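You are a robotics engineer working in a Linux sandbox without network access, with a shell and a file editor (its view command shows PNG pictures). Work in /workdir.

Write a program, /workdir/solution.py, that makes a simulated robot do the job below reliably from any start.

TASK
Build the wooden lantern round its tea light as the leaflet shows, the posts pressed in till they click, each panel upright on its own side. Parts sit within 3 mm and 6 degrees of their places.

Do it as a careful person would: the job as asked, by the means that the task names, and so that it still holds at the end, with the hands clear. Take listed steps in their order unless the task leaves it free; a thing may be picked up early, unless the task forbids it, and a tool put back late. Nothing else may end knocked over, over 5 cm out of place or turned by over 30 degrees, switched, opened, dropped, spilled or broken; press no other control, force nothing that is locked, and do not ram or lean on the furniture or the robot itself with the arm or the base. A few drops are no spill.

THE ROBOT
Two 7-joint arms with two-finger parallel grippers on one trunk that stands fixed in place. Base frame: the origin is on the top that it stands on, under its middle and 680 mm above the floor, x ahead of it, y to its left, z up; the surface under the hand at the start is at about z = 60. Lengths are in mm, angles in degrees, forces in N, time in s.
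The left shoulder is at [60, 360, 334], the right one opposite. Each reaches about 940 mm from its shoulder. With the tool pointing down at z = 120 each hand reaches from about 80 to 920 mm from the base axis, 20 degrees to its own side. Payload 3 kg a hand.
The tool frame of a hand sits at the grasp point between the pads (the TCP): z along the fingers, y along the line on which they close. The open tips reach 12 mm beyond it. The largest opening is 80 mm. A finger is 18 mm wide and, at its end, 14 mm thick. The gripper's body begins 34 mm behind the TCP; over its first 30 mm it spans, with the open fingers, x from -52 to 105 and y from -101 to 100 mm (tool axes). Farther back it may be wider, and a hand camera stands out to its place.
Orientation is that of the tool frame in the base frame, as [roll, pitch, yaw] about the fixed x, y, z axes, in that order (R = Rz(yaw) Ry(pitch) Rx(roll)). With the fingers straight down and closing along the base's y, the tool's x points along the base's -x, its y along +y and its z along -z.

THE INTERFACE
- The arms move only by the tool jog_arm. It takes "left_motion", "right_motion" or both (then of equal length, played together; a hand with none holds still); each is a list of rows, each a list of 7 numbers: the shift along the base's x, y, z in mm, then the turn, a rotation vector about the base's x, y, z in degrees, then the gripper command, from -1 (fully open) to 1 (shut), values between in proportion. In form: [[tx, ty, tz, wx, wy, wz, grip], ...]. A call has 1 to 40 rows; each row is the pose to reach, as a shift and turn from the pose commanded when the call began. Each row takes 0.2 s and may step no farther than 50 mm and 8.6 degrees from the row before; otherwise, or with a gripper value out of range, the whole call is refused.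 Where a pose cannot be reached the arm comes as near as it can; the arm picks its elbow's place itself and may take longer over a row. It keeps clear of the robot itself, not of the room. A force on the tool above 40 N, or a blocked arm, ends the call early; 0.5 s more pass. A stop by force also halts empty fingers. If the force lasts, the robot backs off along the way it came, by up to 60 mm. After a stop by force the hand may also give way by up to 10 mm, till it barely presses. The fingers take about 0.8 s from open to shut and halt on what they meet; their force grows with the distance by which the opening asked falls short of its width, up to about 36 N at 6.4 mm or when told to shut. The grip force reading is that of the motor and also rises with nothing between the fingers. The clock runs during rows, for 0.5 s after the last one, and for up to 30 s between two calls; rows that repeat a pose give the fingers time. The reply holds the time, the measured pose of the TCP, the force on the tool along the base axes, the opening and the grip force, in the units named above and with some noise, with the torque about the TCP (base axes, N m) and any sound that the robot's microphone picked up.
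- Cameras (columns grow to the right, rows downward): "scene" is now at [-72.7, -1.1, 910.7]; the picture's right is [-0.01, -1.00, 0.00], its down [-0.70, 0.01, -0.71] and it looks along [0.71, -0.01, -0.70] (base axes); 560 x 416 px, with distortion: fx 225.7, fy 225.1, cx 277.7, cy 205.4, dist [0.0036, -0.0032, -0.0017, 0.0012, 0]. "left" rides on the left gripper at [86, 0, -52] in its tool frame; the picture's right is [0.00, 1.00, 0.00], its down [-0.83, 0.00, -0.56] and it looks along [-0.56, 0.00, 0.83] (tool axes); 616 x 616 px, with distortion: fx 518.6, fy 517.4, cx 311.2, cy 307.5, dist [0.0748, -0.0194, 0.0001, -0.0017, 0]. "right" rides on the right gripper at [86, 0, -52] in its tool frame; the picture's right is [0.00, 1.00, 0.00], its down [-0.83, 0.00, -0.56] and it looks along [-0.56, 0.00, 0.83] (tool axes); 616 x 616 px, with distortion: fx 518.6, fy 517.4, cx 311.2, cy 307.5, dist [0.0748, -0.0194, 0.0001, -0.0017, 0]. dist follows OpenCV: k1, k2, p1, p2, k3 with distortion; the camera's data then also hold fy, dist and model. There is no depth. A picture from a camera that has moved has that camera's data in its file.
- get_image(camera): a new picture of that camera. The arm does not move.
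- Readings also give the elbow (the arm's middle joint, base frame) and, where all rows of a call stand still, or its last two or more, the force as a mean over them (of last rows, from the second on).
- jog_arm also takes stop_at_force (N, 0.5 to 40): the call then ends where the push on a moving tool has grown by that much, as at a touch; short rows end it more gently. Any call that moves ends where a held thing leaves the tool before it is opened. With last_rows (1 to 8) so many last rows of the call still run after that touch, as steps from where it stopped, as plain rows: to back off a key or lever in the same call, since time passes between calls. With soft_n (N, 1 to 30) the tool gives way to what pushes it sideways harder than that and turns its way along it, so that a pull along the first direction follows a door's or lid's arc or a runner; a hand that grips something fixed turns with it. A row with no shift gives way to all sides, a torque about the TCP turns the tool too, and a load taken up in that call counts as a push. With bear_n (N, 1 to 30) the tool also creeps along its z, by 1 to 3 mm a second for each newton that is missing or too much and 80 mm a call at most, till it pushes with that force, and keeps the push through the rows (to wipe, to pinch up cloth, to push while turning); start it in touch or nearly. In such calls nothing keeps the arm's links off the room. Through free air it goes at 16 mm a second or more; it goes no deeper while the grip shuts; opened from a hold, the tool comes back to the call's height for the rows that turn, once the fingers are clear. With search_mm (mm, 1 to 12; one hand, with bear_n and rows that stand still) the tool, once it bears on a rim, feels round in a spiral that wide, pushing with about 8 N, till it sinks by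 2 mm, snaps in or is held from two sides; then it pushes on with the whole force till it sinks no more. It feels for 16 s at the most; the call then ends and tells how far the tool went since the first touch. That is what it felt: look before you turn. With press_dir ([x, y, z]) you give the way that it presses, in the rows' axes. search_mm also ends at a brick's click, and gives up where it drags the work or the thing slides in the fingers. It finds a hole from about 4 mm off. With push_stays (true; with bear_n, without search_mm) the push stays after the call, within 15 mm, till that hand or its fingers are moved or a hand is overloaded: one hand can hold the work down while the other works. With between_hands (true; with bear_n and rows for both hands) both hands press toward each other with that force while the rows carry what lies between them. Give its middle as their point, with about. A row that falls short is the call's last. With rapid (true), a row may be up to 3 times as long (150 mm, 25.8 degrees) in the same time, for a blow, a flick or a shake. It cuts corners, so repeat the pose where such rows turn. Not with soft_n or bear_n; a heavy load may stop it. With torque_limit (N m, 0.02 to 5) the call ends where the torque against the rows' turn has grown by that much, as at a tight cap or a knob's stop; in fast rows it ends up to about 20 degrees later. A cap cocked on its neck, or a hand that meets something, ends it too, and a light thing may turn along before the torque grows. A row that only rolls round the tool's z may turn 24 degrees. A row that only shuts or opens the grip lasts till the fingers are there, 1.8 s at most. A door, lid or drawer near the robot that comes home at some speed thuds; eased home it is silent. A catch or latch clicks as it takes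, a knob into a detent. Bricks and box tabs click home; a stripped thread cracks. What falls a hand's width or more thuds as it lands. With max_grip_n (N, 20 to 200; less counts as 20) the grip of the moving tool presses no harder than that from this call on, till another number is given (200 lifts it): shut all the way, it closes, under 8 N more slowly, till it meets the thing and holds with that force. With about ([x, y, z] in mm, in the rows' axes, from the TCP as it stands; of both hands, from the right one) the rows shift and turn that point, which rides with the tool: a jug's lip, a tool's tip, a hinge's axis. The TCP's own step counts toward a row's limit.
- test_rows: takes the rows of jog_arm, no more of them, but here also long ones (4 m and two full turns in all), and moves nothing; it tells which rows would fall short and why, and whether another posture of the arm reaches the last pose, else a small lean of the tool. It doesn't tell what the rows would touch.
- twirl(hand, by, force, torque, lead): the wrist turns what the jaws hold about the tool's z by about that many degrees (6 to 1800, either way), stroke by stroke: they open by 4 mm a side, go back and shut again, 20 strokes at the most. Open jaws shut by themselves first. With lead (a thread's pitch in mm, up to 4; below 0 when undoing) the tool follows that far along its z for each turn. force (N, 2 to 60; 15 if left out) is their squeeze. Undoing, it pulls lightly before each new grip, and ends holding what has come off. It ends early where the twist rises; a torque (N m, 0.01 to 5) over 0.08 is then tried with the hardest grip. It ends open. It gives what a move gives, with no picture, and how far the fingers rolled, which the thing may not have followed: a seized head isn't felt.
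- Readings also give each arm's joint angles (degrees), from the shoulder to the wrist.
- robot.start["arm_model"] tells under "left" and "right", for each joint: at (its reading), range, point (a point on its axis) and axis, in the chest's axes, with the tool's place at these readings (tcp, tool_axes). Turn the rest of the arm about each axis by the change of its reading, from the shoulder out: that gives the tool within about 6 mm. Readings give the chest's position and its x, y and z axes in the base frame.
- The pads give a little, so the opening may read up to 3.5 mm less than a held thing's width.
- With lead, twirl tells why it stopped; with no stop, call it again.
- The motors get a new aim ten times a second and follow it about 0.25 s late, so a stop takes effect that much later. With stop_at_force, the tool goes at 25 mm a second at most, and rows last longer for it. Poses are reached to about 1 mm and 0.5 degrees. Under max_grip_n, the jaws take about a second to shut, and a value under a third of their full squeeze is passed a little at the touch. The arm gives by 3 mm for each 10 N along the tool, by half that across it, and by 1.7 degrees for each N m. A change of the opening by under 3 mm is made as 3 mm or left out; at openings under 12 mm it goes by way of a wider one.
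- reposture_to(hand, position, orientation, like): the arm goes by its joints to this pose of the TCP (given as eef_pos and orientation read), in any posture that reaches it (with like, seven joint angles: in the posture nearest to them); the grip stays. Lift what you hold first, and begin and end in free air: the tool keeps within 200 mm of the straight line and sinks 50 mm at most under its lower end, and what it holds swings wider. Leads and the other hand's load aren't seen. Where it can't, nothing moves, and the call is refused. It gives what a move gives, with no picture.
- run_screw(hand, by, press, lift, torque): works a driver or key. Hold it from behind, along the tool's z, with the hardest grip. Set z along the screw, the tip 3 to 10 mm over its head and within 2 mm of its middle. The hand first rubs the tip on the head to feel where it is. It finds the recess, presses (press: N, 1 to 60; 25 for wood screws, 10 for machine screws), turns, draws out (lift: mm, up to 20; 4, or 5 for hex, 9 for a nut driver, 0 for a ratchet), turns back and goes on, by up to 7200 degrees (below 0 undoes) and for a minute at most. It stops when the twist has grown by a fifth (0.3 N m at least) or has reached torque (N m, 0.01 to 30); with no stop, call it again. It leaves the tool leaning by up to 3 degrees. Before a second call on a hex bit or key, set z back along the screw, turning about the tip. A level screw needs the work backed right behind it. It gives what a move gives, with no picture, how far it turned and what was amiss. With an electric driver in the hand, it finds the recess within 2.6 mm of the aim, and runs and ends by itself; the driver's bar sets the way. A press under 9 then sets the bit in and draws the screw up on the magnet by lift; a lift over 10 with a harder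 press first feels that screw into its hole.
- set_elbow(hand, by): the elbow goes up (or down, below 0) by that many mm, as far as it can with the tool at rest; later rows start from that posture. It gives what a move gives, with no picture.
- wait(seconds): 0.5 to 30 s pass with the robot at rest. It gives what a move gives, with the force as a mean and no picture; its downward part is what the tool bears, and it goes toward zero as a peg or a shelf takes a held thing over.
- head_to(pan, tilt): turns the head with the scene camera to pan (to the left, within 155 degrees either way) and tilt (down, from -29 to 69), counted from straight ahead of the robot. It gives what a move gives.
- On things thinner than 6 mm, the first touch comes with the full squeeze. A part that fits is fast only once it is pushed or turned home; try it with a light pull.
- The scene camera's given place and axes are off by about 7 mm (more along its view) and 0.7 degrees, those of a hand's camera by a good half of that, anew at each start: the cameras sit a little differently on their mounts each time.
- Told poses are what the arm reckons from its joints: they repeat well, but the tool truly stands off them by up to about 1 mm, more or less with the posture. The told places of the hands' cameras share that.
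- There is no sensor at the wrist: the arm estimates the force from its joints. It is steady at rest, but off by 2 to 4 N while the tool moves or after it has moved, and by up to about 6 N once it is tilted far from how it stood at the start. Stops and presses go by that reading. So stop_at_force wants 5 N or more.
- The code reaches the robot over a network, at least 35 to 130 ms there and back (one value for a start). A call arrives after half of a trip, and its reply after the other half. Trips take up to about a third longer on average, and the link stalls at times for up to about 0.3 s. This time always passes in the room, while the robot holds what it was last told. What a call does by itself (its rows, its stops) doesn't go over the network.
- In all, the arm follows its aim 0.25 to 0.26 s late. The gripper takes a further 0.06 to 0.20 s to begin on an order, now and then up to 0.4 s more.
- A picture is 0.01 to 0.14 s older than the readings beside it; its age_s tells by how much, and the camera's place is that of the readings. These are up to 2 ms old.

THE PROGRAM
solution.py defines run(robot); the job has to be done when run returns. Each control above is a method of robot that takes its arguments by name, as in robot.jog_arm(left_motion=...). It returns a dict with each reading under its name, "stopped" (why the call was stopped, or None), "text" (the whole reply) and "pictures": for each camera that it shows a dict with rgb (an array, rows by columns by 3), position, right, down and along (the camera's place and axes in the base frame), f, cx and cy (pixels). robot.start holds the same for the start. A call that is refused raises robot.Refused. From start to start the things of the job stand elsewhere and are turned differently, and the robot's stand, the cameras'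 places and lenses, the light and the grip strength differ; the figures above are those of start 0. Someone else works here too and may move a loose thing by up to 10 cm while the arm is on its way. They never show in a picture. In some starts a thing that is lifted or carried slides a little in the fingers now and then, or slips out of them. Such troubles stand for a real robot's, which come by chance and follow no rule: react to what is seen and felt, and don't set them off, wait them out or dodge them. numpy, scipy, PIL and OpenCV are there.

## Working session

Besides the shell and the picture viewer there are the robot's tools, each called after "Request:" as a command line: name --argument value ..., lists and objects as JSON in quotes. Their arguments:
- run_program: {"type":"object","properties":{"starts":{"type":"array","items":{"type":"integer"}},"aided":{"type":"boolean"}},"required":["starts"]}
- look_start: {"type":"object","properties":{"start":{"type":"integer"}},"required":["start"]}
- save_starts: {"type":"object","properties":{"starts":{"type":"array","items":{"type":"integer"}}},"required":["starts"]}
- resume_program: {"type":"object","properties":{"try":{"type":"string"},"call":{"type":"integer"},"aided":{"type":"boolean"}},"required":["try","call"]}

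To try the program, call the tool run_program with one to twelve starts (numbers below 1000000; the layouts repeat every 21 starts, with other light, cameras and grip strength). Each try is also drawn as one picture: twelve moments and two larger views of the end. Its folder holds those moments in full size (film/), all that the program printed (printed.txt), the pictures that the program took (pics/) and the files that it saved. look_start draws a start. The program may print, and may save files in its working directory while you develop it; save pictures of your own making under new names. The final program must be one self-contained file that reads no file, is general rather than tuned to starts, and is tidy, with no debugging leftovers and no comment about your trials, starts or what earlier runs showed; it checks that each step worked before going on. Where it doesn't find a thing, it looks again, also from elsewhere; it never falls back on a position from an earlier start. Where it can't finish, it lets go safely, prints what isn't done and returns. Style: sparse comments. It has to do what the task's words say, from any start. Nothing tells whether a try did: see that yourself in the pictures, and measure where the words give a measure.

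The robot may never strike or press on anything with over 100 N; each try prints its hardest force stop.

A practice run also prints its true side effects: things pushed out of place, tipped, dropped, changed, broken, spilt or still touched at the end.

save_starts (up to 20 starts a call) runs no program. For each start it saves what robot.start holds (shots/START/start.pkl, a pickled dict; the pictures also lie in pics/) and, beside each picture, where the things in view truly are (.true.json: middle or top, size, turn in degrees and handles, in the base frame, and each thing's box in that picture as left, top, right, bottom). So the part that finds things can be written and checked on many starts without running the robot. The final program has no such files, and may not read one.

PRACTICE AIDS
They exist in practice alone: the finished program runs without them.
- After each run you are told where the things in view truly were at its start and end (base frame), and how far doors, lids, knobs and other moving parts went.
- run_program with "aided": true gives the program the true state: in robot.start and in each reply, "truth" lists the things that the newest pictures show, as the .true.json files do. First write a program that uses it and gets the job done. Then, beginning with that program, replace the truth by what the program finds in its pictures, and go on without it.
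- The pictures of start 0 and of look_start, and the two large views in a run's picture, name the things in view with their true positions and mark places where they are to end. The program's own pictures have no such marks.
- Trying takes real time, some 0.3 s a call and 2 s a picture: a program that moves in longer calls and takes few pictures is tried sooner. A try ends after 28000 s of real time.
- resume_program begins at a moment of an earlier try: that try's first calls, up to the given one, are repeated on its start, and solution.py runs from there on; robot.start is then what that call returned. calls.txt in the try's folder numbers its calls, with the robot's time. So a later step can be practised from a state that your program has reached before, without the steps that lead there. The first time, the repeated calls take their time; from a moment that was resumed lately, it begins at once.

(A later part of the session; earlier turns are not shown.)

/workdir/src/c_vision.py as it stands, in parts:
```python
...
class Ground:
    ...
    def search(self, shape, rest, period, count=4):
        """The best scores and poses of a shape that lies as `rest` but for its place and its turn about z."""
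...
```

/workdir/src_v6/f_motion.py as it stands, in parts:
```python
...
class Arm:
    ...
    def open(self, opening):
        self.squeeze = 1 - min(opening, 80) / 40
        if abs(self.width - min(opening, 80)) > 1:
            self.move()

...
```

```bash
cd /workdir && cat src/e_world.py src/z_dev.py
```

```text
# ---------------------------------------------------------------- what is known of the table

AREA = (90, -480), (1020, 480)
FALL_AREA = (30, -620), (1050, 620)
WIDE_AREA = (250, -850), (850, 850)
HOLDER_FLOOR = {"post": 5.0, **{name: 4.0 for name in PANELS}}
KIT = ("leaflet", "leaflet", "post holder", "panel holder", "panel holder", "base", "roof", "tea light", *PANELS,
       *["post"] * 4)
LANDINGS = {  # height and tilt in which a round or flat part may come to rest
    "tea light": [(10, 0), (22, 0), (8, 25), (19, 90), (31, 90), (25, 134), (37, 134)],
    "roof": [(12, 0), (22, 0), (106, 0), (12, 12), (25, 25), (40, 43), (52, 62), (58, 78), (60, 102), (55, 120),
             (33, 149), (34, 180)],
}
FAIR, GOOD = 0.33, 0.6


def merit(views, thing, others):
    """How well a thing fits the pictures; the colour tests may mislead for one that leans."""
    share, count = match(views, thing, others)
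    colour = max(colour_match(views, thing, others), ramp(share, 0.55, 0.72) * (lean_of(thing.T) > 30))
    overlap = sum(thing.holds(other.cloud, -1.5).sum() for other in others
                  if thing.fallen and norm(other.at - thing.at) < 220)
    return share * colour * min(count / 25, 1) * ramp(overlap, 40, 24)


def settle(views, thing, others, shift=6.0, angle=6.0):
    """Refines the place of a thing, which stays level unless it has fallen; gives its merit there."""
    before = thing.T
    if thing.fallen:
        for scale in 1, 0.4:
            snap(views, thing, others, free_twists(thing, scale * shift, scale * angle))
            fit(views, thing, others, [2, 2, 2, 2, 2, 2])
    else:
        snap(views, thing, others, flat_twists(shift, angle * (thing.shape.period > 0)))
        fit(views, thing, others, [4, 4, 0.4, 0.1, 0.1, 3])
    if not thing.shape.period:
        thing.T = thing.T @ pose(yaw=yaw_of(inv(thing.T) @ before))
    return merit(views, thing, others)


def end_for_end(thing):
    middle = thing.shape.middle
    return thing.T @ pose(middle, axes=turn(Y * 180)) @ pose(-middle)


class World:
    def __init__(self):
        self.z, self.things = 0.0, []

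    def all(self, kind):
        return [thing for thing in self.things if thing.kind == kind and not thing.lost]

    def but(self, *left_out):
        return [thing for thing in self.things if thing not in left_out and not thing.lost]

    def put(self, thing, T):
        """Moves a thing, and with it the fallen parts that lie on it."""
        for part in self.but(thing):
            over = np.abs(apply(inv(thing.T), part.middle)[:2]).max() < 58
            if part.fallen and not thing.fallen and over and part.cloud[:, 2].min() > self.z + 6:
                part.T = T @ inv(thing.T) @ part.T
        thing.T = T

    def find_table(self, views):
        ground, heights = Ground(views, *AREA, 5.0), np.arange(-90, 181, 15.0)
        scores = [sum(score for kind in ("base", "roof")
                      for score, _ in ground.search(SHAPES[kind], pose(Z * z), 90, 1)) for z in heights]
        self.z = heights[np.argmax(gaussian_filter1d(scores, 0.7))]

    def complete(self):
        leaflets = [thing for thing in self.all("leaflet") if abs(thing.at[1]) < AREA[1][1]]
        return leaflets and all(len(self.all(kind)) == KIT.count(kind) for kind in KIT if kind != "leaflet")

    def guesses(self, views, thing, reach):
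        kind, shape, raised = thing.kind, thing.shape, HOLDER_FLOOR.get(thing.kind, 0)
        low, high = WIDE_AREA if kind == "leaflet" else FALL_AREA if thing.fallen else AREA
        if reach:
            low, high = np.clip(np.clip(thing.middle[:2], low, high) + [[-reach], [reach]], *FALL_AREA)
        ground = Ground(views, low, high, 4.0 if kind == "leaflet" else 3.0, self.but(thing) if thing.fallen else ())
        if kind == "post":
            found = [holder.T @ pose([*hole, raised]) for holder in self.all("post holder") for hole in rectangle(30)]
        else:
            found = [T for _, T in ground.search(shape, pose(Z * (self.z + raised)), shape.period, 5)]
        period = 90 if kind == "lantern" else shape.period or 1
        found = [T @ pose(yaw=period * round((yaw_of(thing.T) - yaw_of(T)) / period)) for T in found]
        if kind == "lantern":
            return [T @ pose(yaw=side) for T in found[:3] for side in (0, 90, -90, 180)]
        if thing.fallen and kind in LANDINGS:
            for z, tilt in LANDINGS[kind]:
                rest = pose(Z * (self.z + z), axes=turn(X * tilt))
                found += [T for _, T in ground.search(shape, rest, 360 if tilt else shape.period, 3)]
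        elif thing.fallen:
            for T in fill_hue(views, kind, self.but(thing), np.r_[low, self.z - 3], np.r_[high, self.z + 135]):
                level_side = np.degrees(np.arctan2(T[2, 1], T[2, 0]))
                found += [T @ pose(yaw=level_side + roll) for roll in (0, 22, 45, 68)] if kind == "post" else [T]
        return found

    def candidates(self, views, thing, reach, least, also=()):
        """The thing at each distinct place where it fits the pictures better than `least`, the best one first."""
        others, found, distinct = self.but(thing), [], []
        for n, T in enumerate([*also, *self.guesses(views, thing, reach)]):
            trial = Thing(thing.kind, T, thing.shape)
            trial.fallen = thing.fallen
            if not any(other.holds(trial.middle[None], [4, 4, 0]).any() or norm(other.middle - trial.middle) < 25
                       and other.kind == trial.kind for other in others):
                score = settle(views, trial, others)
                if 0.6 * FAIR < score < 0.8:
                    score = settle(views, trial, others)
                found.append((score - 0.02 * (n > 0), trial))
        for score, trial in sorted(found, key=lambda pair: -pair[0]):
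            if score > least and all(norm(trial.middle - other.middle) > 25 for other in distinct):
                distinct.append(trial)
                note('   find', thing.kind, score, trial.middle, trial.T[:3, 2], yaw_of(trial.T))
        return distinct

    def find(self, views, thing, reach=None, least=FAIR, also=()):
        found = self.candidates(views, thing, reach, least, also)
        if found:
            thing.T, thing.lost = found[0].T, False
        return bool(found)

    def refine_fallen(self, thing, close, far, last):
        """Fits a fallen part closely and tells its ends apart; one that still stands has hardly turned over."""
        others, views, results = self.but(thing), close + far, []
        self.find(views, thing, 70, also=[thing.T])
        settle(views, thing, others, 3, 3)
        for T in [thing.T, end_for_end(thing)] if thing.kind in HUES else [thing.T]:
            thing.T = T
            fit(views, thing, others, [1, 1, 1, 1, 1, 1])
            results.append((match(views, thing, others)[0] + 0.08 * thing.T[2, 2] * last[2, 2], thing.T))
        note('   ends', [r[0] for r in results], colour_match(views, thing, others), merit(close, thing, others), thing.middle)
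        thing.T = max(results, key=lambda result: result[0])[1]
        thing.views, thing.lost = views, merit(close, thing, others) < 0.5
        thing.tumbled |= not thing.lost and lean_of(thing.T) > 30

    def review(self, views, held):
        """Follows the things in plain sight that fit the pictures clearly better somewhere else."""
        for thing in self.but(*held):
            others, trial = self.but(thing), Thing(thing.kind, thing.T, thing.shape)
            edges = len(thing.shape.edges)
            if not thing.fallen and edges and match(views, trial, others)[1] > 0.2 * edges + 20:
                score = settle(views, trial, others)
                note('   review', thing.kind, score, match(views, trial, others)[1], offset(thing.T, trial.T))
                if score < FAIR:
                    self.find(views, thing, 110, max(score + 0.25, 0.5))

    def track(self, views, thing, shift):
        """Refines the thing's place; makes sure from the newest picture that it has not been moved."""
        before, others = thing.T, self.but(thing)
        settle(views, thing, others, shift, shift)
        if thing.fallen:
            fit(views[-1:], thing, others, [0.3] * 6, reaches=(5, 3, 2, 1.5))
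        share, count = match(views[-1:], thing, others)
        note('track', thing.kind, share, count, offset(before, thing.T), thing.at, yaw_of(thing.T))
        if count < 15 or share > GOOD:
            return
        rivals = [] if thing.fallen else self.candidates(views[-1:], thing, 60, max(share + 0.15, FAIR))
        if rivals and np.prod(match(views[-1:], rivals[0], others)) > 0.7 * share * count:
            thing.T = rivals[0].T
            thing.lost = norm(offset(before, thing.T)) > 10
        else:
            thing.lost = share < FAIR
        if thing.lost:
            raise Trouble(f"the {thing.kind} is not where it was")


# ---- development only
import pickle, traceback, time, re
np.set_printoptions(precision=2, suppress=True, linewidth=200)
_LOG = open('log.txt', 'w'); _N = [0, 0]; _TRUTH = {}; _KEYS = set()
def _s(a):
    if isinstance(a, (float, np.floating)): return f'{a:.2f}'
    if isinstance(a, (list, tuple)): return '(' + ', '.join(map(_s, a)) + ')'
    return str(a)
def note(*a):
    _LOG.write(' '.join(map(_s, a)) + '\n'); _LOG.flush()
def _peak():
    import resource; return resource.getrusage(resource.RUSAGE_SELF).ru_maxrss // 1024
def keep(tag, views, things, others=None):
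    _N[1] += 1
    def plain(t): return (t.kind, t.T.copy(), t.shape.__dict__.copy())
    d = dict(views=[(v.image.astype(np.uint8), v.focal, v.middle, v.lens, v.tool, v.mount.copy(), v.slack.copy(), v.opening) for v in views],
             things=[plain(t) for t in things], others=[plain(t) for t in (others or []) if t not in things])
    pickle.dump(d, open(f'k{_N[1]:03d}_{tag}.pkl', 'wb')); note('   kept', f'k{_N[1]:03d}_{tag}', _peak())
_vinit = View.__init__
def _vi(self, picture, tool, opening, mount):
    _vinit(self, picture, tool, opening, mount); self.opening = opening
View.__init__ = _vi
class _Spy:
    def __init__(self, robot): self.r = robot; self.start = robot.start; self.Refused = robot.Refused; _KEYS.update(robot.start)
    def inject(self, name, k):
        job = _JOB[0]; arm = job and job.carrier
        if not arm or name not in ('jog_arm', 'reposture_to') or arm.other.load: return None
        h = arm.hand; kind = arm.load.kind
        if name == 'jog_arm' and (h + '_motion' not in k or 'bear_n' in k) or k.get('hand', h) != h: return None
        if _TRAVEL and (name == 'jog_arm' or job.planner.setbacks): return None
        if _LOW and (job.planner.setbacks or kind not in SEATS or name != 'jog_arm' or not any(norm(arm.load.at[:2] - T[:2, 3]) < 5 and -3 < arm.load.at[2] - T[2, 3] - HANDLING[kind].entry < 18 for T in job.planner.seat_poses(kind))): return None
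        if _RNG[0].random() >= _INJECT.get(kind, _INJECT.get('panel' if kind in PANELS else '', 0)) or _DROPS[kind] >= 1 + (kind == 'post'): return None
        _DROPS[kind] += 1
        if name == 'jog_arm':
            rows = k[h + '_motion']; rows = rows[:_RNG[0].integers(1, len(rows) + 1)]
            self.r.jog_arm(**{**k, h + '_motion': rows})
        else:
            q = arm.q + _RNG[0].uniform(0.1, 1) * (np.array(k['like']) - arm.q); T = arm.chain.forward(q[None])[0]
            self.r.reposture_to(hand=h, position=T[:3, 3].tolist(), orientation=Rotation.from_matrix(T[:3, :3]).as_euler('xyz', degrees=True).tolist(), like=q.tolist())
        g = max(-1, 1 - (arm.hold + 8) / 40)
        self.r.jog_arm(**{h + '_motion': [[0, 0, 0, 0, 0, 0, g]] * 2}); _N[0] += 2
        r = self.r.jog_arm(**{h + '_motion': [[0, 0, 0, 0, 0, 0, 1]] * 3})
        note('INJECTED', kind, apply(tool_reading(r, h) @ arm.grip, arm.load.shape.middle))
        return r
    def __getattr__(self, name):
        def f(**k):
            _N[0] += 1
            try: r = self.inject(name, k) or getattr(self.r, name)(**k)
            except self.Refused as e:
                note(f'  #{_N[0]} {name} REFUSED', str(e)[:300]); raise
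            if name not in ('get_image', 'wait', 'test_rows'):
                h = k.get('hand') or ('left' if 'left_motion' in k else 'right')
                what = np.array(k[h + '_motion'][-1]) if name == 'jog_arm' else np.array(k.get('position', [0]))
                extra = np.abs(np.array(k['like']) - r[h + '_joint angles']).max().round(1) if 'like' in k else ''
                note(f'  #{_N[0]} t{r["t"]:.1f} {name[:3]} {h[0]}', what, '->', np.array(r[h + '_eef_pos']), 'F', np.array(r[h + '_ft_force']), 'w', r[h + '_width'], r[h + '_finger_force'], extra, r['stopped'] or '')
            if set(r) - _KEYS: note('    KEYS', {k: r[k] for k in set(r) - _KEYS if k != 'pictures'}); _KEYS.update(r)
            for line in r['text'].split('\n'):
                if not re.match(r'(t|left_\w+|right_\w+|left_joint angles|right_joint angles|left_mean force|right_mean force|left joints allow.*|right joints allow.*|stops so far|chest position|chest axes|head pan, tilt|truth):', line) and name != 'get_image' and line.strip(): note('    TEXT', line[:400])
            now = {}
            for t in r.get('truth') or []:
                now.setdefault(t['name'], []).append((*t['centre'], t['yaw'], t['tilt']))
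            for n, L in now.items():
                for e in L:
                    if e not in _TRUTH.get(n, []) and 'type' not in n: note('      TRUE', n, *[int(x) for x in e])
                _TRUTH[n] = (L + _TRUTH.get(n, []))[:8] if len(L) > 1 or n in ('corner post', 'panel holder', 'leaflet') else L
            return r
        return f
_INJECT = {}; _TRAVEL = False; _LOW = False; _HIDE = [False]
_JOB = [None]; _RNG = [None]; _DROPS = collections.Counter()
_jinit = Job.__init__
def _ji(self, robot):
    _jinit(self, robot); _JOB[0] = self; _RNG[0] = np.random.default_rng(int(robot.start['pictures']['left']['rgb'].sum()))
Job.__init__ = _ji
_insert = Job.insert
def _ins(self, arm, level):
    r = _insert(self, arm, level)
    if _HIDE[0] and len(self.planner.fitted) == 2 + _N[0] % 3 and self.link.clicks:
        _HIDE[0] = False; self.link.clicks -= 1; note('INJECTED hidden click'); return False
    return r
Job.insert = _ins
_LOSE = set(); _BLOCK = set()
_place = Job.place
def _pl(self, arm, seat, q):
    kind = arm.load.kind
    if kind in _LOSE:
        _LOSE.discard(kind); arm.other.park(); arm.travel(q); self.lantern.lost = True; self.lantern.T = shifted(self.lantern.T, [30, -25, 0]); note('INJECTED lost lantern'); raise Trouble('injected loss')
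    if kind in _BLOCK:
        _BLOCK.discard(kind); arm.travel(q); note('INJECTED block'); raise Blocked('injected block')
    return _place(self, arm, seat, q)
Job.place = _pl
_run = run
def run(robot):
    t0 = time.process_time()
    try: _run(_Spy(robot))
    except Exception:
        note(traceback.format_exc()); print(traceback.format_exc()[-100:]); s = _Spy(robot); s.wait(seconds=2); [s.get_image(camera=c) for c in ('scene', 'left', 'right')]
    note('cpu', time.process_time() - t0); note('peak', _peak())
```

```bash
cd /workdir && cat > hz.py <<'E'
import sys,glob,re,collections
import numpy as np
for run in sys.argv[1:]:
    H=collections.defaultdict(list)
    for d in sorted(glob.glob(f'/workdir/runs/{run}_start*')):
        try: L=open(d+'/log.txt').read().split('\n')
        except: continue
        kind=None; table=0; held=False
        for l in L:
            if l.startswith('table'): table=float(l.split()[1])
            if l.startswith('=== plan'): kind=l.split()[2]; held=False; zs=[]
            m=re.search(r' (jog|rep) . \[(.*?)\] -> \[(.*?)\]',l)
            if m and kind:
                z=float(m.group(3).split()[2])-table
                if m.group(1)=='jog' and float(m.group(2).split()[-1])==1: held=True
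                if held: zs.append((m.group(1),z))
            if (l.startswith('before') or l.startswith('!!!')) and kind:
                if zs and l.startswith('before'):
                    ends=[z for k,z in zs if k=='jog']; rep=[z for k,z in zs if k=='rep']
                    H[kind if kind in('tea','post','roof') else 'panel'].append((round(max(z for k,z in zs)-max(max(ends),rep[-1] if rep else 0)),len(rep)))
                kind=None
    for k,v in H.items(): print(run,k,len(v),'direct',sum(n==1 for _,n in v),'extra height',sorted(h for h,_ in v if h>5))
E
python hz.py 027 028
```

```text
027 tea 8 direct 8 extra height []
027 post 32 direct 28 extra height [40, 41, 67]
027 panel 32 direct 30 extra height [37, 40]
027 roof 8 direct 4 extra height [13, 15, 40, 41]
028 tea 11 direct 9 extra height []
028 post 44 direct 41 extra height [28, 30, 40]
028 panel 44 direct 44 extra height []
028 roof 11 direct 5 extra height [14, 15, 34, 40, 41]
```

```bash
cd /workdir && cat src/b_shapes.py src/d_arm.py
```

```text
# ---------------------------------------------------------------- shapes of the things

def rectangle(a, b=None, at=(0, 0)):
    b = a if b is None else b
    return np.array([[a, b], [-a, b], [-a, -b], [a, -b]], float) + at


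def circle(radius, at=(0, 0), n=32):
    a = np.arange(n) * 2 * np.pi / n
    return radius * np.c_[np.cos(a), np.sin(a)] + at


def rounded(half, radius):
    arc = circle(radius, n=12)
    return np.vstack([np.roll(arc, -3 * k, 0)[:4] + c for k, c in enumerate(rectangle(half - radius))])


def outward(outline):
    step = np.roll(outline, -1, 0) - outline
    return np.c_[step[:, 1], -step[:, 0], np.zeros(len(step))] / norm(step, axis=1)[:, None]


def level(outline, z):
    return np.c_[outline, np.full(len(outline), float(z))]


def lattice(xs, ys, zs):
    return np.array(list(itertools.product(xs, ys, zs)), float)


class Shape:
    """Edge samples to fit, colour tests to search by, boxes that hide, and points to keep clear of."""

    def __init__(self, period, spacing=4.0, hides_itself=False):
        self.period, self.spacing, self.hides_itself = period, spacing, hides_itself
        self.edges = np.zeros((0, 13))  # point, direction, normals of the two faces, whether only seen as an outline
        self.boxes = np.zeros((0, 6))  # middle, half size
        self.cloud = np.zeros((0, 3))
        self.painted = np.zeros((0, 3))  # points that show the part's own hue from every side
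        self.tests = []

    @property
    def middle(self):
        return (self.cloud.min(0) + self.cloud.max(0)) / 2

    def edge(self, a, b, face, other, rim_only=False):
        a, b = np.asarray(a, float), np.asarray(b, float)
        length = norm(b - a)
        n = max(1, round(length / self.spacing))
        rows = [np.r_[a + (b - a) * (k + 1) / (n + 1), (b - a) / length, face, other, rim_only] for k in range(n)]
        self.edges = np.vstack([self.edges, rows])

    def ring(self, outline, z, face=Z):
        corners = level(outline, z)
        for a, b, side in zip(corners, np.roll(corners, -1, 0), outward(outline)):
            self.edge(a, b, side, face)

    def drawing(self, corners, face):
        for a, b in zip(corners, np.roll(corners, -1, 0)):
            self.edge(a, b, face, face)

    def hole(self, outline, z):
        self.drawing(level(outline, z), Z)

    def prism(self, outline, low, high, smooth=False):
        self.ring(outline, high)
        self.ring(outline, low, -Z)
        sides = outward(outline)
        for p, side, before in zip(outline, sides, np.roll(sides, 1, 0)):
            self.edge([*p, low], [*p, high], side, before, smooth)

    def lathe(self, profile):
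        ring = circle(1, n=12)
        for (r0, z0), (r1, z1) in zip(profile, profile[1:]):
            sides = outward(ring) * (z1 - z0) + Z * (r0 - r1)
            for p, side, before in zip(ring, sides, np.roll(sides, 1, 0)):
                self.edge([*p * r0, z0], [*p * r1, z1], side, before, True)

    def box(self, a, b, low, high, at=(0, 0), solid=True):
        row = np.array([*at, (low + high) / 2, a, b, (high - low) / 2])
        self.boxes = np.vstack([self.boxes, row])
        if solid:
            grid = lattice(*(np.linspace(-1, 1, 2 + int(half / 4)) for half in row[3:]))
            self.cloud = np.vstack([self.cloud, row[:3] + grid[np.abs(grid).max(1) == 1] * row[3:]])

    def drum(self, radius, low, high):
        self.box(0.68 * radius, 0.68 * radius, low, high, solid=False)
        self.cloud = np.vstack([self.cloud] + [level(circle(radius, n=12), z) for z in (low, high)])

    def test(self, channel, inside, outside, low, high, floor=0.4):
        """The channel's mean at `inside`, less that at `outside`, should rise from `low` to `high`."""
        self.tests.append((channel, inside, outside, low, high, floor))

    def joined(self, other, T, rigidly):
        both, R = Shape(360, hides_itself=True), T[:3, :3]
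        turned = (other.edges[:, 3:12].reshape(-1, 3) @ R.T).reshape(-1, 9)
        edges = np.c_[apply(T, other.edges[:, :3]), turned, other.edges[:, 12]]
        both.edges = np.vstack([self.edges, edges]) if rigidly else self.edges
        both.boxes = np.vstack([self.boxes, np.c_[apply(T, other.boxes[:, :3]), other.boxes[:, 3:] @ np.abs(R.T)]])
        both.cloud = np.vstack([self.cloud, apply(T, other.cloud)])
        return both


PITCH, BASE_TOP, RECESS_FLOOR = 42.0, 12.0, 8.0
TENON, POST_BODY_TOP, POST_LENGTH, PANEL_HEIGHT = 8.0, 98.0, 106.0, 89.0
CORNERS = rectangle(PITCH)
NOWHERE = np.zeros((0, 3))
PANELS = ("fir", "house", "star", "heart")


def base_shape():
    s = Shape(90)
    s.ring(rounded(57.9, 5), BASE_TOP - 0.8)
    for c in CORNERS:
        s.hole(rectangle(5.9, at=c), BASE_TOP)
    s.hole(circle(20.5), BASE_TOP)
    s.box(57, 57, 0, BASE_TOP - 1)
    s.cloud *= [58 / 57, 58 / 57, BASE_TOP / (BASE_TOP - 1)]
    plate = level(circle(44, n=8), BASE_TOP)[::2]
    s.test("warm", plate, level(circle(75, n=4), 0), 0.0, 0.12)
    s.test("bright", level(circle(4, n=4), BASE_TOP), plate, -0.5, -0.2)
    s.test("bright", plate, level(CORNERS, BASE_TOP), 0.05, 0.3)
    return s


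def roof_shape():
    s = Shape(90)
    s.ring(rounded(57.9, 5), 6)
    for c in CORNERS:
        s.hole(circle(4.6, c, 8), 6.6)
    s.prism(circle(12, n=16), 17.6, 30, True)
    s.box(57, 57, 0, 6)
    s.drum(12, 17.6, 34)
    plate = level(circle(46, n=4), 6)
    s.test("warm", plate, level(circle(75, n=4), 0), 0.0, 0.12)
    s.test("bright", plate, level(circle(4, n=4), 27), 0.15, 0.45, 0.2)
    s.test("bright", plate, level(CORNERS, 6), 0.0, 0.2)
    return s


def light_shape():
    s = Shape(0, hides_itself=True)
    s.prism(circle(19), 0, 16.2, True)
    s.drum(19, 0, 17)
    s.spacing = 2.0
    s.lathe([(3, 18), (4.6, 23), (3.2, 30), (0.8, 36)])
    s.drum(4, 20, 26)
    s.box(0.5, 0.5, 17, 36)
    top = level(circle(14, n=8), 17)
    s.test("bright", top, level(circle(28, n=8), 0), -0.15, 0.05)
    s.test("warm", np.array([[0, 0, 26.0]]), top, 0.0, 0.15)
    s.test("vivid", NOWHERE, top, -0.3, -0.15)
    return s


def post_shape():
    s = Shape(90, 6.0, True)
    for c in rectangle(5.7):
        s.prism(rectangle(3.3, at=c), TENON, POST_BODY_TOP - 0.7)
        s.box(3.3, 3.3, TENON, POST_BODY_TOP - 0.7, c, solid=False)
    s.box(5, 5, 0, POST_BODY_TOP, solid=False)
    s.box(2, 2, POST_BODY_TOP, POST_LENGTH - 1)
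    s.spacing = 2.5
    s.prism(rectangle(4.9), 0.6, TENON)
    s.prism(circle(3, n=10), POST_BODY_TOP, POST_LENGTH - 0.8, True)
    body = lattice((-9, 0, 9), (-9, 0, 9), np.linspace(TENON, POST_BODY_TOP, 12))
    s.cloud = np.vstack([s.cloud, body[body[:, :2].any(1)], level(rectangle(5), 0)])
    s.painted = np.vstack([lattice((-6, 6), (-6, 6), np.linspace(11, 95, 9)), Z * 3, Z * 103])
    s.test("post", lattice((-5, 5), (-5, 5), (45, 70, 93)), NOWHERE, 0.1, 0.5, 0.1)
    return s


MOTIFS = {  # the right half of each, from the top down
    "fir": [(0, 73.5), (12.3, 49.7), (8.3, 49.7), (16.5, 37.7), (10, 37.7), (21, 24.8), (4, 24.8), (4, 17)],
    "house": [(0, 71.5), (23.5, 48.3), (17.2, 48.3), (17.2, 20.2), (5, 20.2), (5, 38.4)],
    "star": [(0, 70.5), (6.8, 54.3), (24.4, 52.6), (11.1, 41.3), (15, 24), (0, 33.2)],
    "heart": [(0, 55.7), (4, 62.5), (11, 65.4), (18, 63.3), (22.8, 55.5), (21.5, 48), (16, 41.5), (5, 31.3), (0, 25)],
}


def panel_shape(name):
    s = Shape(180)
    s.prism(rectangle(36.5, 2), 0, PANEL_HEIGHT)
    s.box(36.5, 2, 0, PANEL_HEIGHT)
    half = np.array(MOTIFS[name], float)
    outline = np.vstack([half, (half * [-1, 1])[half[:, 0] > 0][::-1]])
    for side in (-1, 1):
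        s.drawing(np.insert(outline, 1, 2 * side, 1), side * Y)
    s.spacing = 1.0
    for x, z in itertools.product((-1, 1), (-1, 1)):
        corner = np.array([36.5 * x, 0, (z > 0) * PANEL_HEIGHT])
        s.edge(corner - 2 * Y, corner + 2 * Y, x * X, z * Z)
    rim = lattice(np.linspace(-33, 33, 7), [0], np.linspace(3.5, PANEL_HEIGHT - 3.5, 9))
    s.painted = rim[(np.abs(rim[:, 0]) > 30) | (np.abs(rim[:, 2] - PANEL_HEIGHT / 2) > 38)]
    s.test(name, lattice((-31, -25, 25, 31), [0], (33, 57, 84)), NOWHERE, 0.1, 0.8, 0.0)
    return s


def panel_holder_shape():
    s = Shape(180, 8.0, True)
    for y in (-16.65, 16.65):
        s.prism(rectangle(100, 13.35, (0, y)), 0, 22)
        s.box(100, 13.35, 0, 22, (0, y))
    s.test("warm", lattice(range(-90, 91, 30), (-18, 18), [22]), lattice((-114, 114), (-18, 18), [0]), 0.1, 0.35, 0.2)
    return s


def post_holder_shape():
    s = Shape(90, 6.0)
    s.prism(rectangle(55), 0, 21)
    for c in rectangle(30):
        s.hole(circle(13.5, c, 12), 21)
    s.box(55, 55, 0, 21)
    wood = level(np.vstack([circle(45, n=4), [0, 0]]), 21)
    s.test("warm", wood, level(circle(75, n=4), 0), 0.2, 0.4, 0.2)
    s.test("bright", wood, level(rectangle(30), 21), 0.1, 0.4, 0.2)
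    return s


def leaflet_shape():
    s = Shape(360, 20.0)
    corners = np.array([[-211, -96.5, 4], [211, -96.5, 4], [211, 57, 264], [-211, 57, 264]])
    s.drawing(corners, np.array([0, -0.87, 0.5]))
    for side in corners[[0, 3]], corners[[1, 2]]:
        line = np.linspace(*side, 8)[1:-1]
        s.test("bright", line * [0.97, 1, 1], line * [1.06, 1, 1], 0.0, 0.2, 0.7)
    for f in np.arange(6) / 6:
        s.box(205, 85 - 96 * (f + 1 / 6) + 14, 266 * f, 266 * (f + 1 / 6), (0, 56 * (f + 1 / 6) + 4), solid=False)
    grid = lattice(np.linspace(-1, 1, 19), np.linspace(-1, 1, 7), np.linspace(0, 1, 13))
    x, y, f = grid[np.abs(grid[:, :2]).max(1) == 1].T
    s.cloud = np.c_[212 * x, 56 * f + y * (98 - 96 * f), 268 * f]
    return s


def fingers_shape(opening):
    s = Shape(360, 1.3)
    for side in (-1, 1):
        y = side * (opening / 2 + np.array([2, 9, 9.3, 14.2, 7.5, 14]))
        s.edge([9, y[0], 9.8], [9, y[1], 9.8], X, X)
        s.edge([9, y[2], -7], [9, y[2], 8.8], X, X)
        s.edge([9, y[3], -7], [9, y[3], 8.8], X, X)
        s.box(9.5, 7.5, -10, 11.5, (0, y[4]))
        s.box(10.5, 13.5, -34, -10, (0, y[5]))
    return s


def boxes_between(*corners):
    low, high = np.array(corners[::2], float), np.array(corners[1::2], float)
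    return np.c_[(low + high) / 2, (high - low) / 2]


@functools.cache
def hand_shape(opening):
    """The gripper's body, in the first two boxes, and its fingers."""
    s, inner = Shape(360), opening / 2
    for x, y, z, a, b, c in boxes_between(
            (-33, -102, -115), (33, 102, -34), (-53, -28, -115), (106, 28, -34),
            (-9.5, inner, -10), (9.5, inner + 15, 11.5), (-9.5, -inner - 15, -10), (9.5, -inner, 11.5),
            (-11, inner + 1, -34), (11, inner + 27, -10), (-11, -inner - 27, -34), (11, -inner - 1, -10)):
        s.box(a, b, z - c, z + c, (x, y))
    return s


SHAPES = {"base": base_shape(), "roof": roof_shape(), "tea light": light_shape(), "post": post_shape(),
          "panel holder": panel_holder_shape(), "post holder": post_holder_shape(), "leaflet": leaflet_shape(),
          "spot": Shape(0), **{name: panel_shape(name) for name in PANELS}}


# ---------------------------------------------------------------- the arm's geometry

class Chain:
    """Forward and inverse kinematics of one arm, for many postures at once."""

    def __init__(self, start, hand):
        model = start["arm_model"][hand]
        chest = pose(start["chest position"], axes=np.array(start["chest axes"]).T)
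        self.zero = np.array(model["at"])
        self.low, self.high = np.array(model["range"]).T
        self.points = apply(chest, model["point"])
        axes = np.array(model["axis"]) @ chest[:3, :3].T
        self.axes = axes / norm(axes, axis=1)[:, None]
        self.cross = np.array([np.cross(np.eye(3), axis) for axis in self.axes])
        self.tool = inv(self.links(np.array([start[hand + "_joint angles"]]))[0, 6]) @ tool_reading(start, hand)
        self.shoulder = self.points[1]
        self.link_of, self.balls, self.radii = self.cover_links()

    def cover_links(self):
        shoulder, upper, elbow, wrist, flange = self.points[[1, 2, 3, 4, 6]]
        fore = wrist + self.axes[4] * ((elbow - wrist) @ self.axes[4]) * 0.75
        head = flange + self.axes[6] * ((wrist - flange) @ self.axes[6])
        balls = [(0, shoulder - Z * d, r) for d, r in ((0, 85), (90, 75), (170, 70), (250, 90))]
        balls += [(1, shoulder + self.axes[1] * d, 68) for d in (-75, 75)]
        balls += [(2, shoulder + (upper - shoulder) * f, 63) for f in (0.3, 0.45, 0.6, 0.8)]
        balls += [(3, elbow + self.axes[3] * d, 58) for d in (-52, 0, 52)]
        balls += [(3, (elbow + fore) / 2, 60)]
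        balls += [(4, fore + (wrist - fore) * f, 58) for f in (0, 0.15, 0.3, 0.45)]
        balls += [(4, fore + (wrist - fore) * f + self.axes[5] * d, r) for d in (-75, 75)
                  for f, r in ((0.6, 36), (0.8, 42), (1, 50))]
        balls += [(5, wrist, 54), (5, (wrist + head) / 2, 52), (5, head, 52), (6, (head + flange) / 2, 50),
                  (6, flange * 0.85 + head * 0.15, 46)]
        return (np.array(column) for column in zip(*balls))

    def links(self, q):
        angle = np.radians(q - self.zero)[..., None, None]
        joint = np.zeros((len(q), 7, 4, 4))
        joint[..., :3, :3] = np.eye(3) + np.sin(angle) * self.cross + (1 - np.cos(angle)) * (self.cross @ self.cross)
        joint[..., :3, 3] = self.points - (joint[..., :3, :3] @ self.points[..., None])[..., 0]
        joint[..., 3, 3] = 1
        for k in range(1, 7):
            joint[:, k] = joint[:, k - 1] @ joint[:, k]
        return joint

    def forward(self, q):
        return self.links(q)[:, 6] @ self.tool

    def spheres(self, q):
        links = self.links(q)[:, self.link_of]
        return (links[..., :3, :3] @ self.balls[..., None])[..., 0] + links[..., :3, 3]

    def jacobian(self, links):
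        """The tool's motion for each joint; a turn of one radian counts as 200 mm."""
        axes = (links[..., :3, :3] @ self.axes[..., None])[..., 0]
        points = (links[..., :3, :3] @ self.points[..., None])[..., 0] + links[..., :3, 3]
        return np.concatenate([np.cross(axes, (links[:, 6] @ self.tool)[:, None, :3, 3] - points), 200 * axes], 2)

    def seeds(self, goals, swivel):
        """Elbow-up postures that face the goals."""
        way = goals[:, :3, 3] - 200 * goals[:, :3, 2] - self.shoulder
        heading = np.degrees(np.arctan2(way[:, 1], way[:, 0])) * np.sign(self.axes[0, 2])
        q = np.tile([0.0, 0, swivel, 115, 0, 65, 0], (len(goals), 1))
        q[:, 0] = heading - swivel
        rest = self.forward(q)[:, :3, :3].transpose(0, 2, 1) @ goals[:, :3, :3]
        roll = np.degrees(np.arctan2(rest[:, 1, 0] - rest[:, 0, 1], rest[:, 0, 0] + rest[:, 1, 1]))
        middle = (self.low[6] + self.high[6]) / 2
        q[:, 6] = middle + wrap(roll * np.sign(self.axes[6] @ self.tool[:3, 2]) - middle)
        return np.clip(q, self.low + 5, self.high - 5)

    def strain(self, q):
        """Grows as a posture nears the joints' ends or loses a way to move."""
        room = np.minimum(q - self.low, self.high - q)
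        ease = np.linalg.svd(self.jacobian(self.links(q)), compute_uv=False)[:, 5]
        return ((4 * ramp(room, 25, 4) ** 3).sum(1) + 99 * (room.min(1) < 3)
                + 4 * ramp(ease, 85, 25) ** 2 + 99 * (ease < 18))

    def solve(self, goals, q, rounds=25):
        """Least joint motion from q to each goal; gives the postures and how far they fall short."""
        q = np.array(q, float)
        for n in range(rounds + 1):
            links = self.links(q)
            tool = links[:, 6] @ self.tool
            twist = Rotation.from_matrix(goals[:, :3, :3] @ tool[:, :3, :3].transpose(0, 2, 1)).as_rotvec()
            miss = np.c_[goals[:, :3, 3] - tool[:, :3, 3], 200 * twist]
            short = norm(miss, axis=1)
            if n == rounds or short.max() < 0.3:
                break
            J = self.jacobian(links)
            step = np.degrees(J @ np.linalg.solve(J.transpose(0, 2, 1) @ J + 60 * np.eye(6), miss[..., None]))[..., 0]
            step *= np.minimum(1, 20 / (np.abs(step).max(1, keepdims=True) + 1e-9))
            q = np.clip(q + step, self.low, self.high)
        return q, short


def tool_reading(reply, hand):
    axes = Rotation.from_euler("xyz", reply[hand + "_orientation"], degrees=True).as_matrix()
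    return pose(reply[hand + "_eef_pos"], axes=axes)
```

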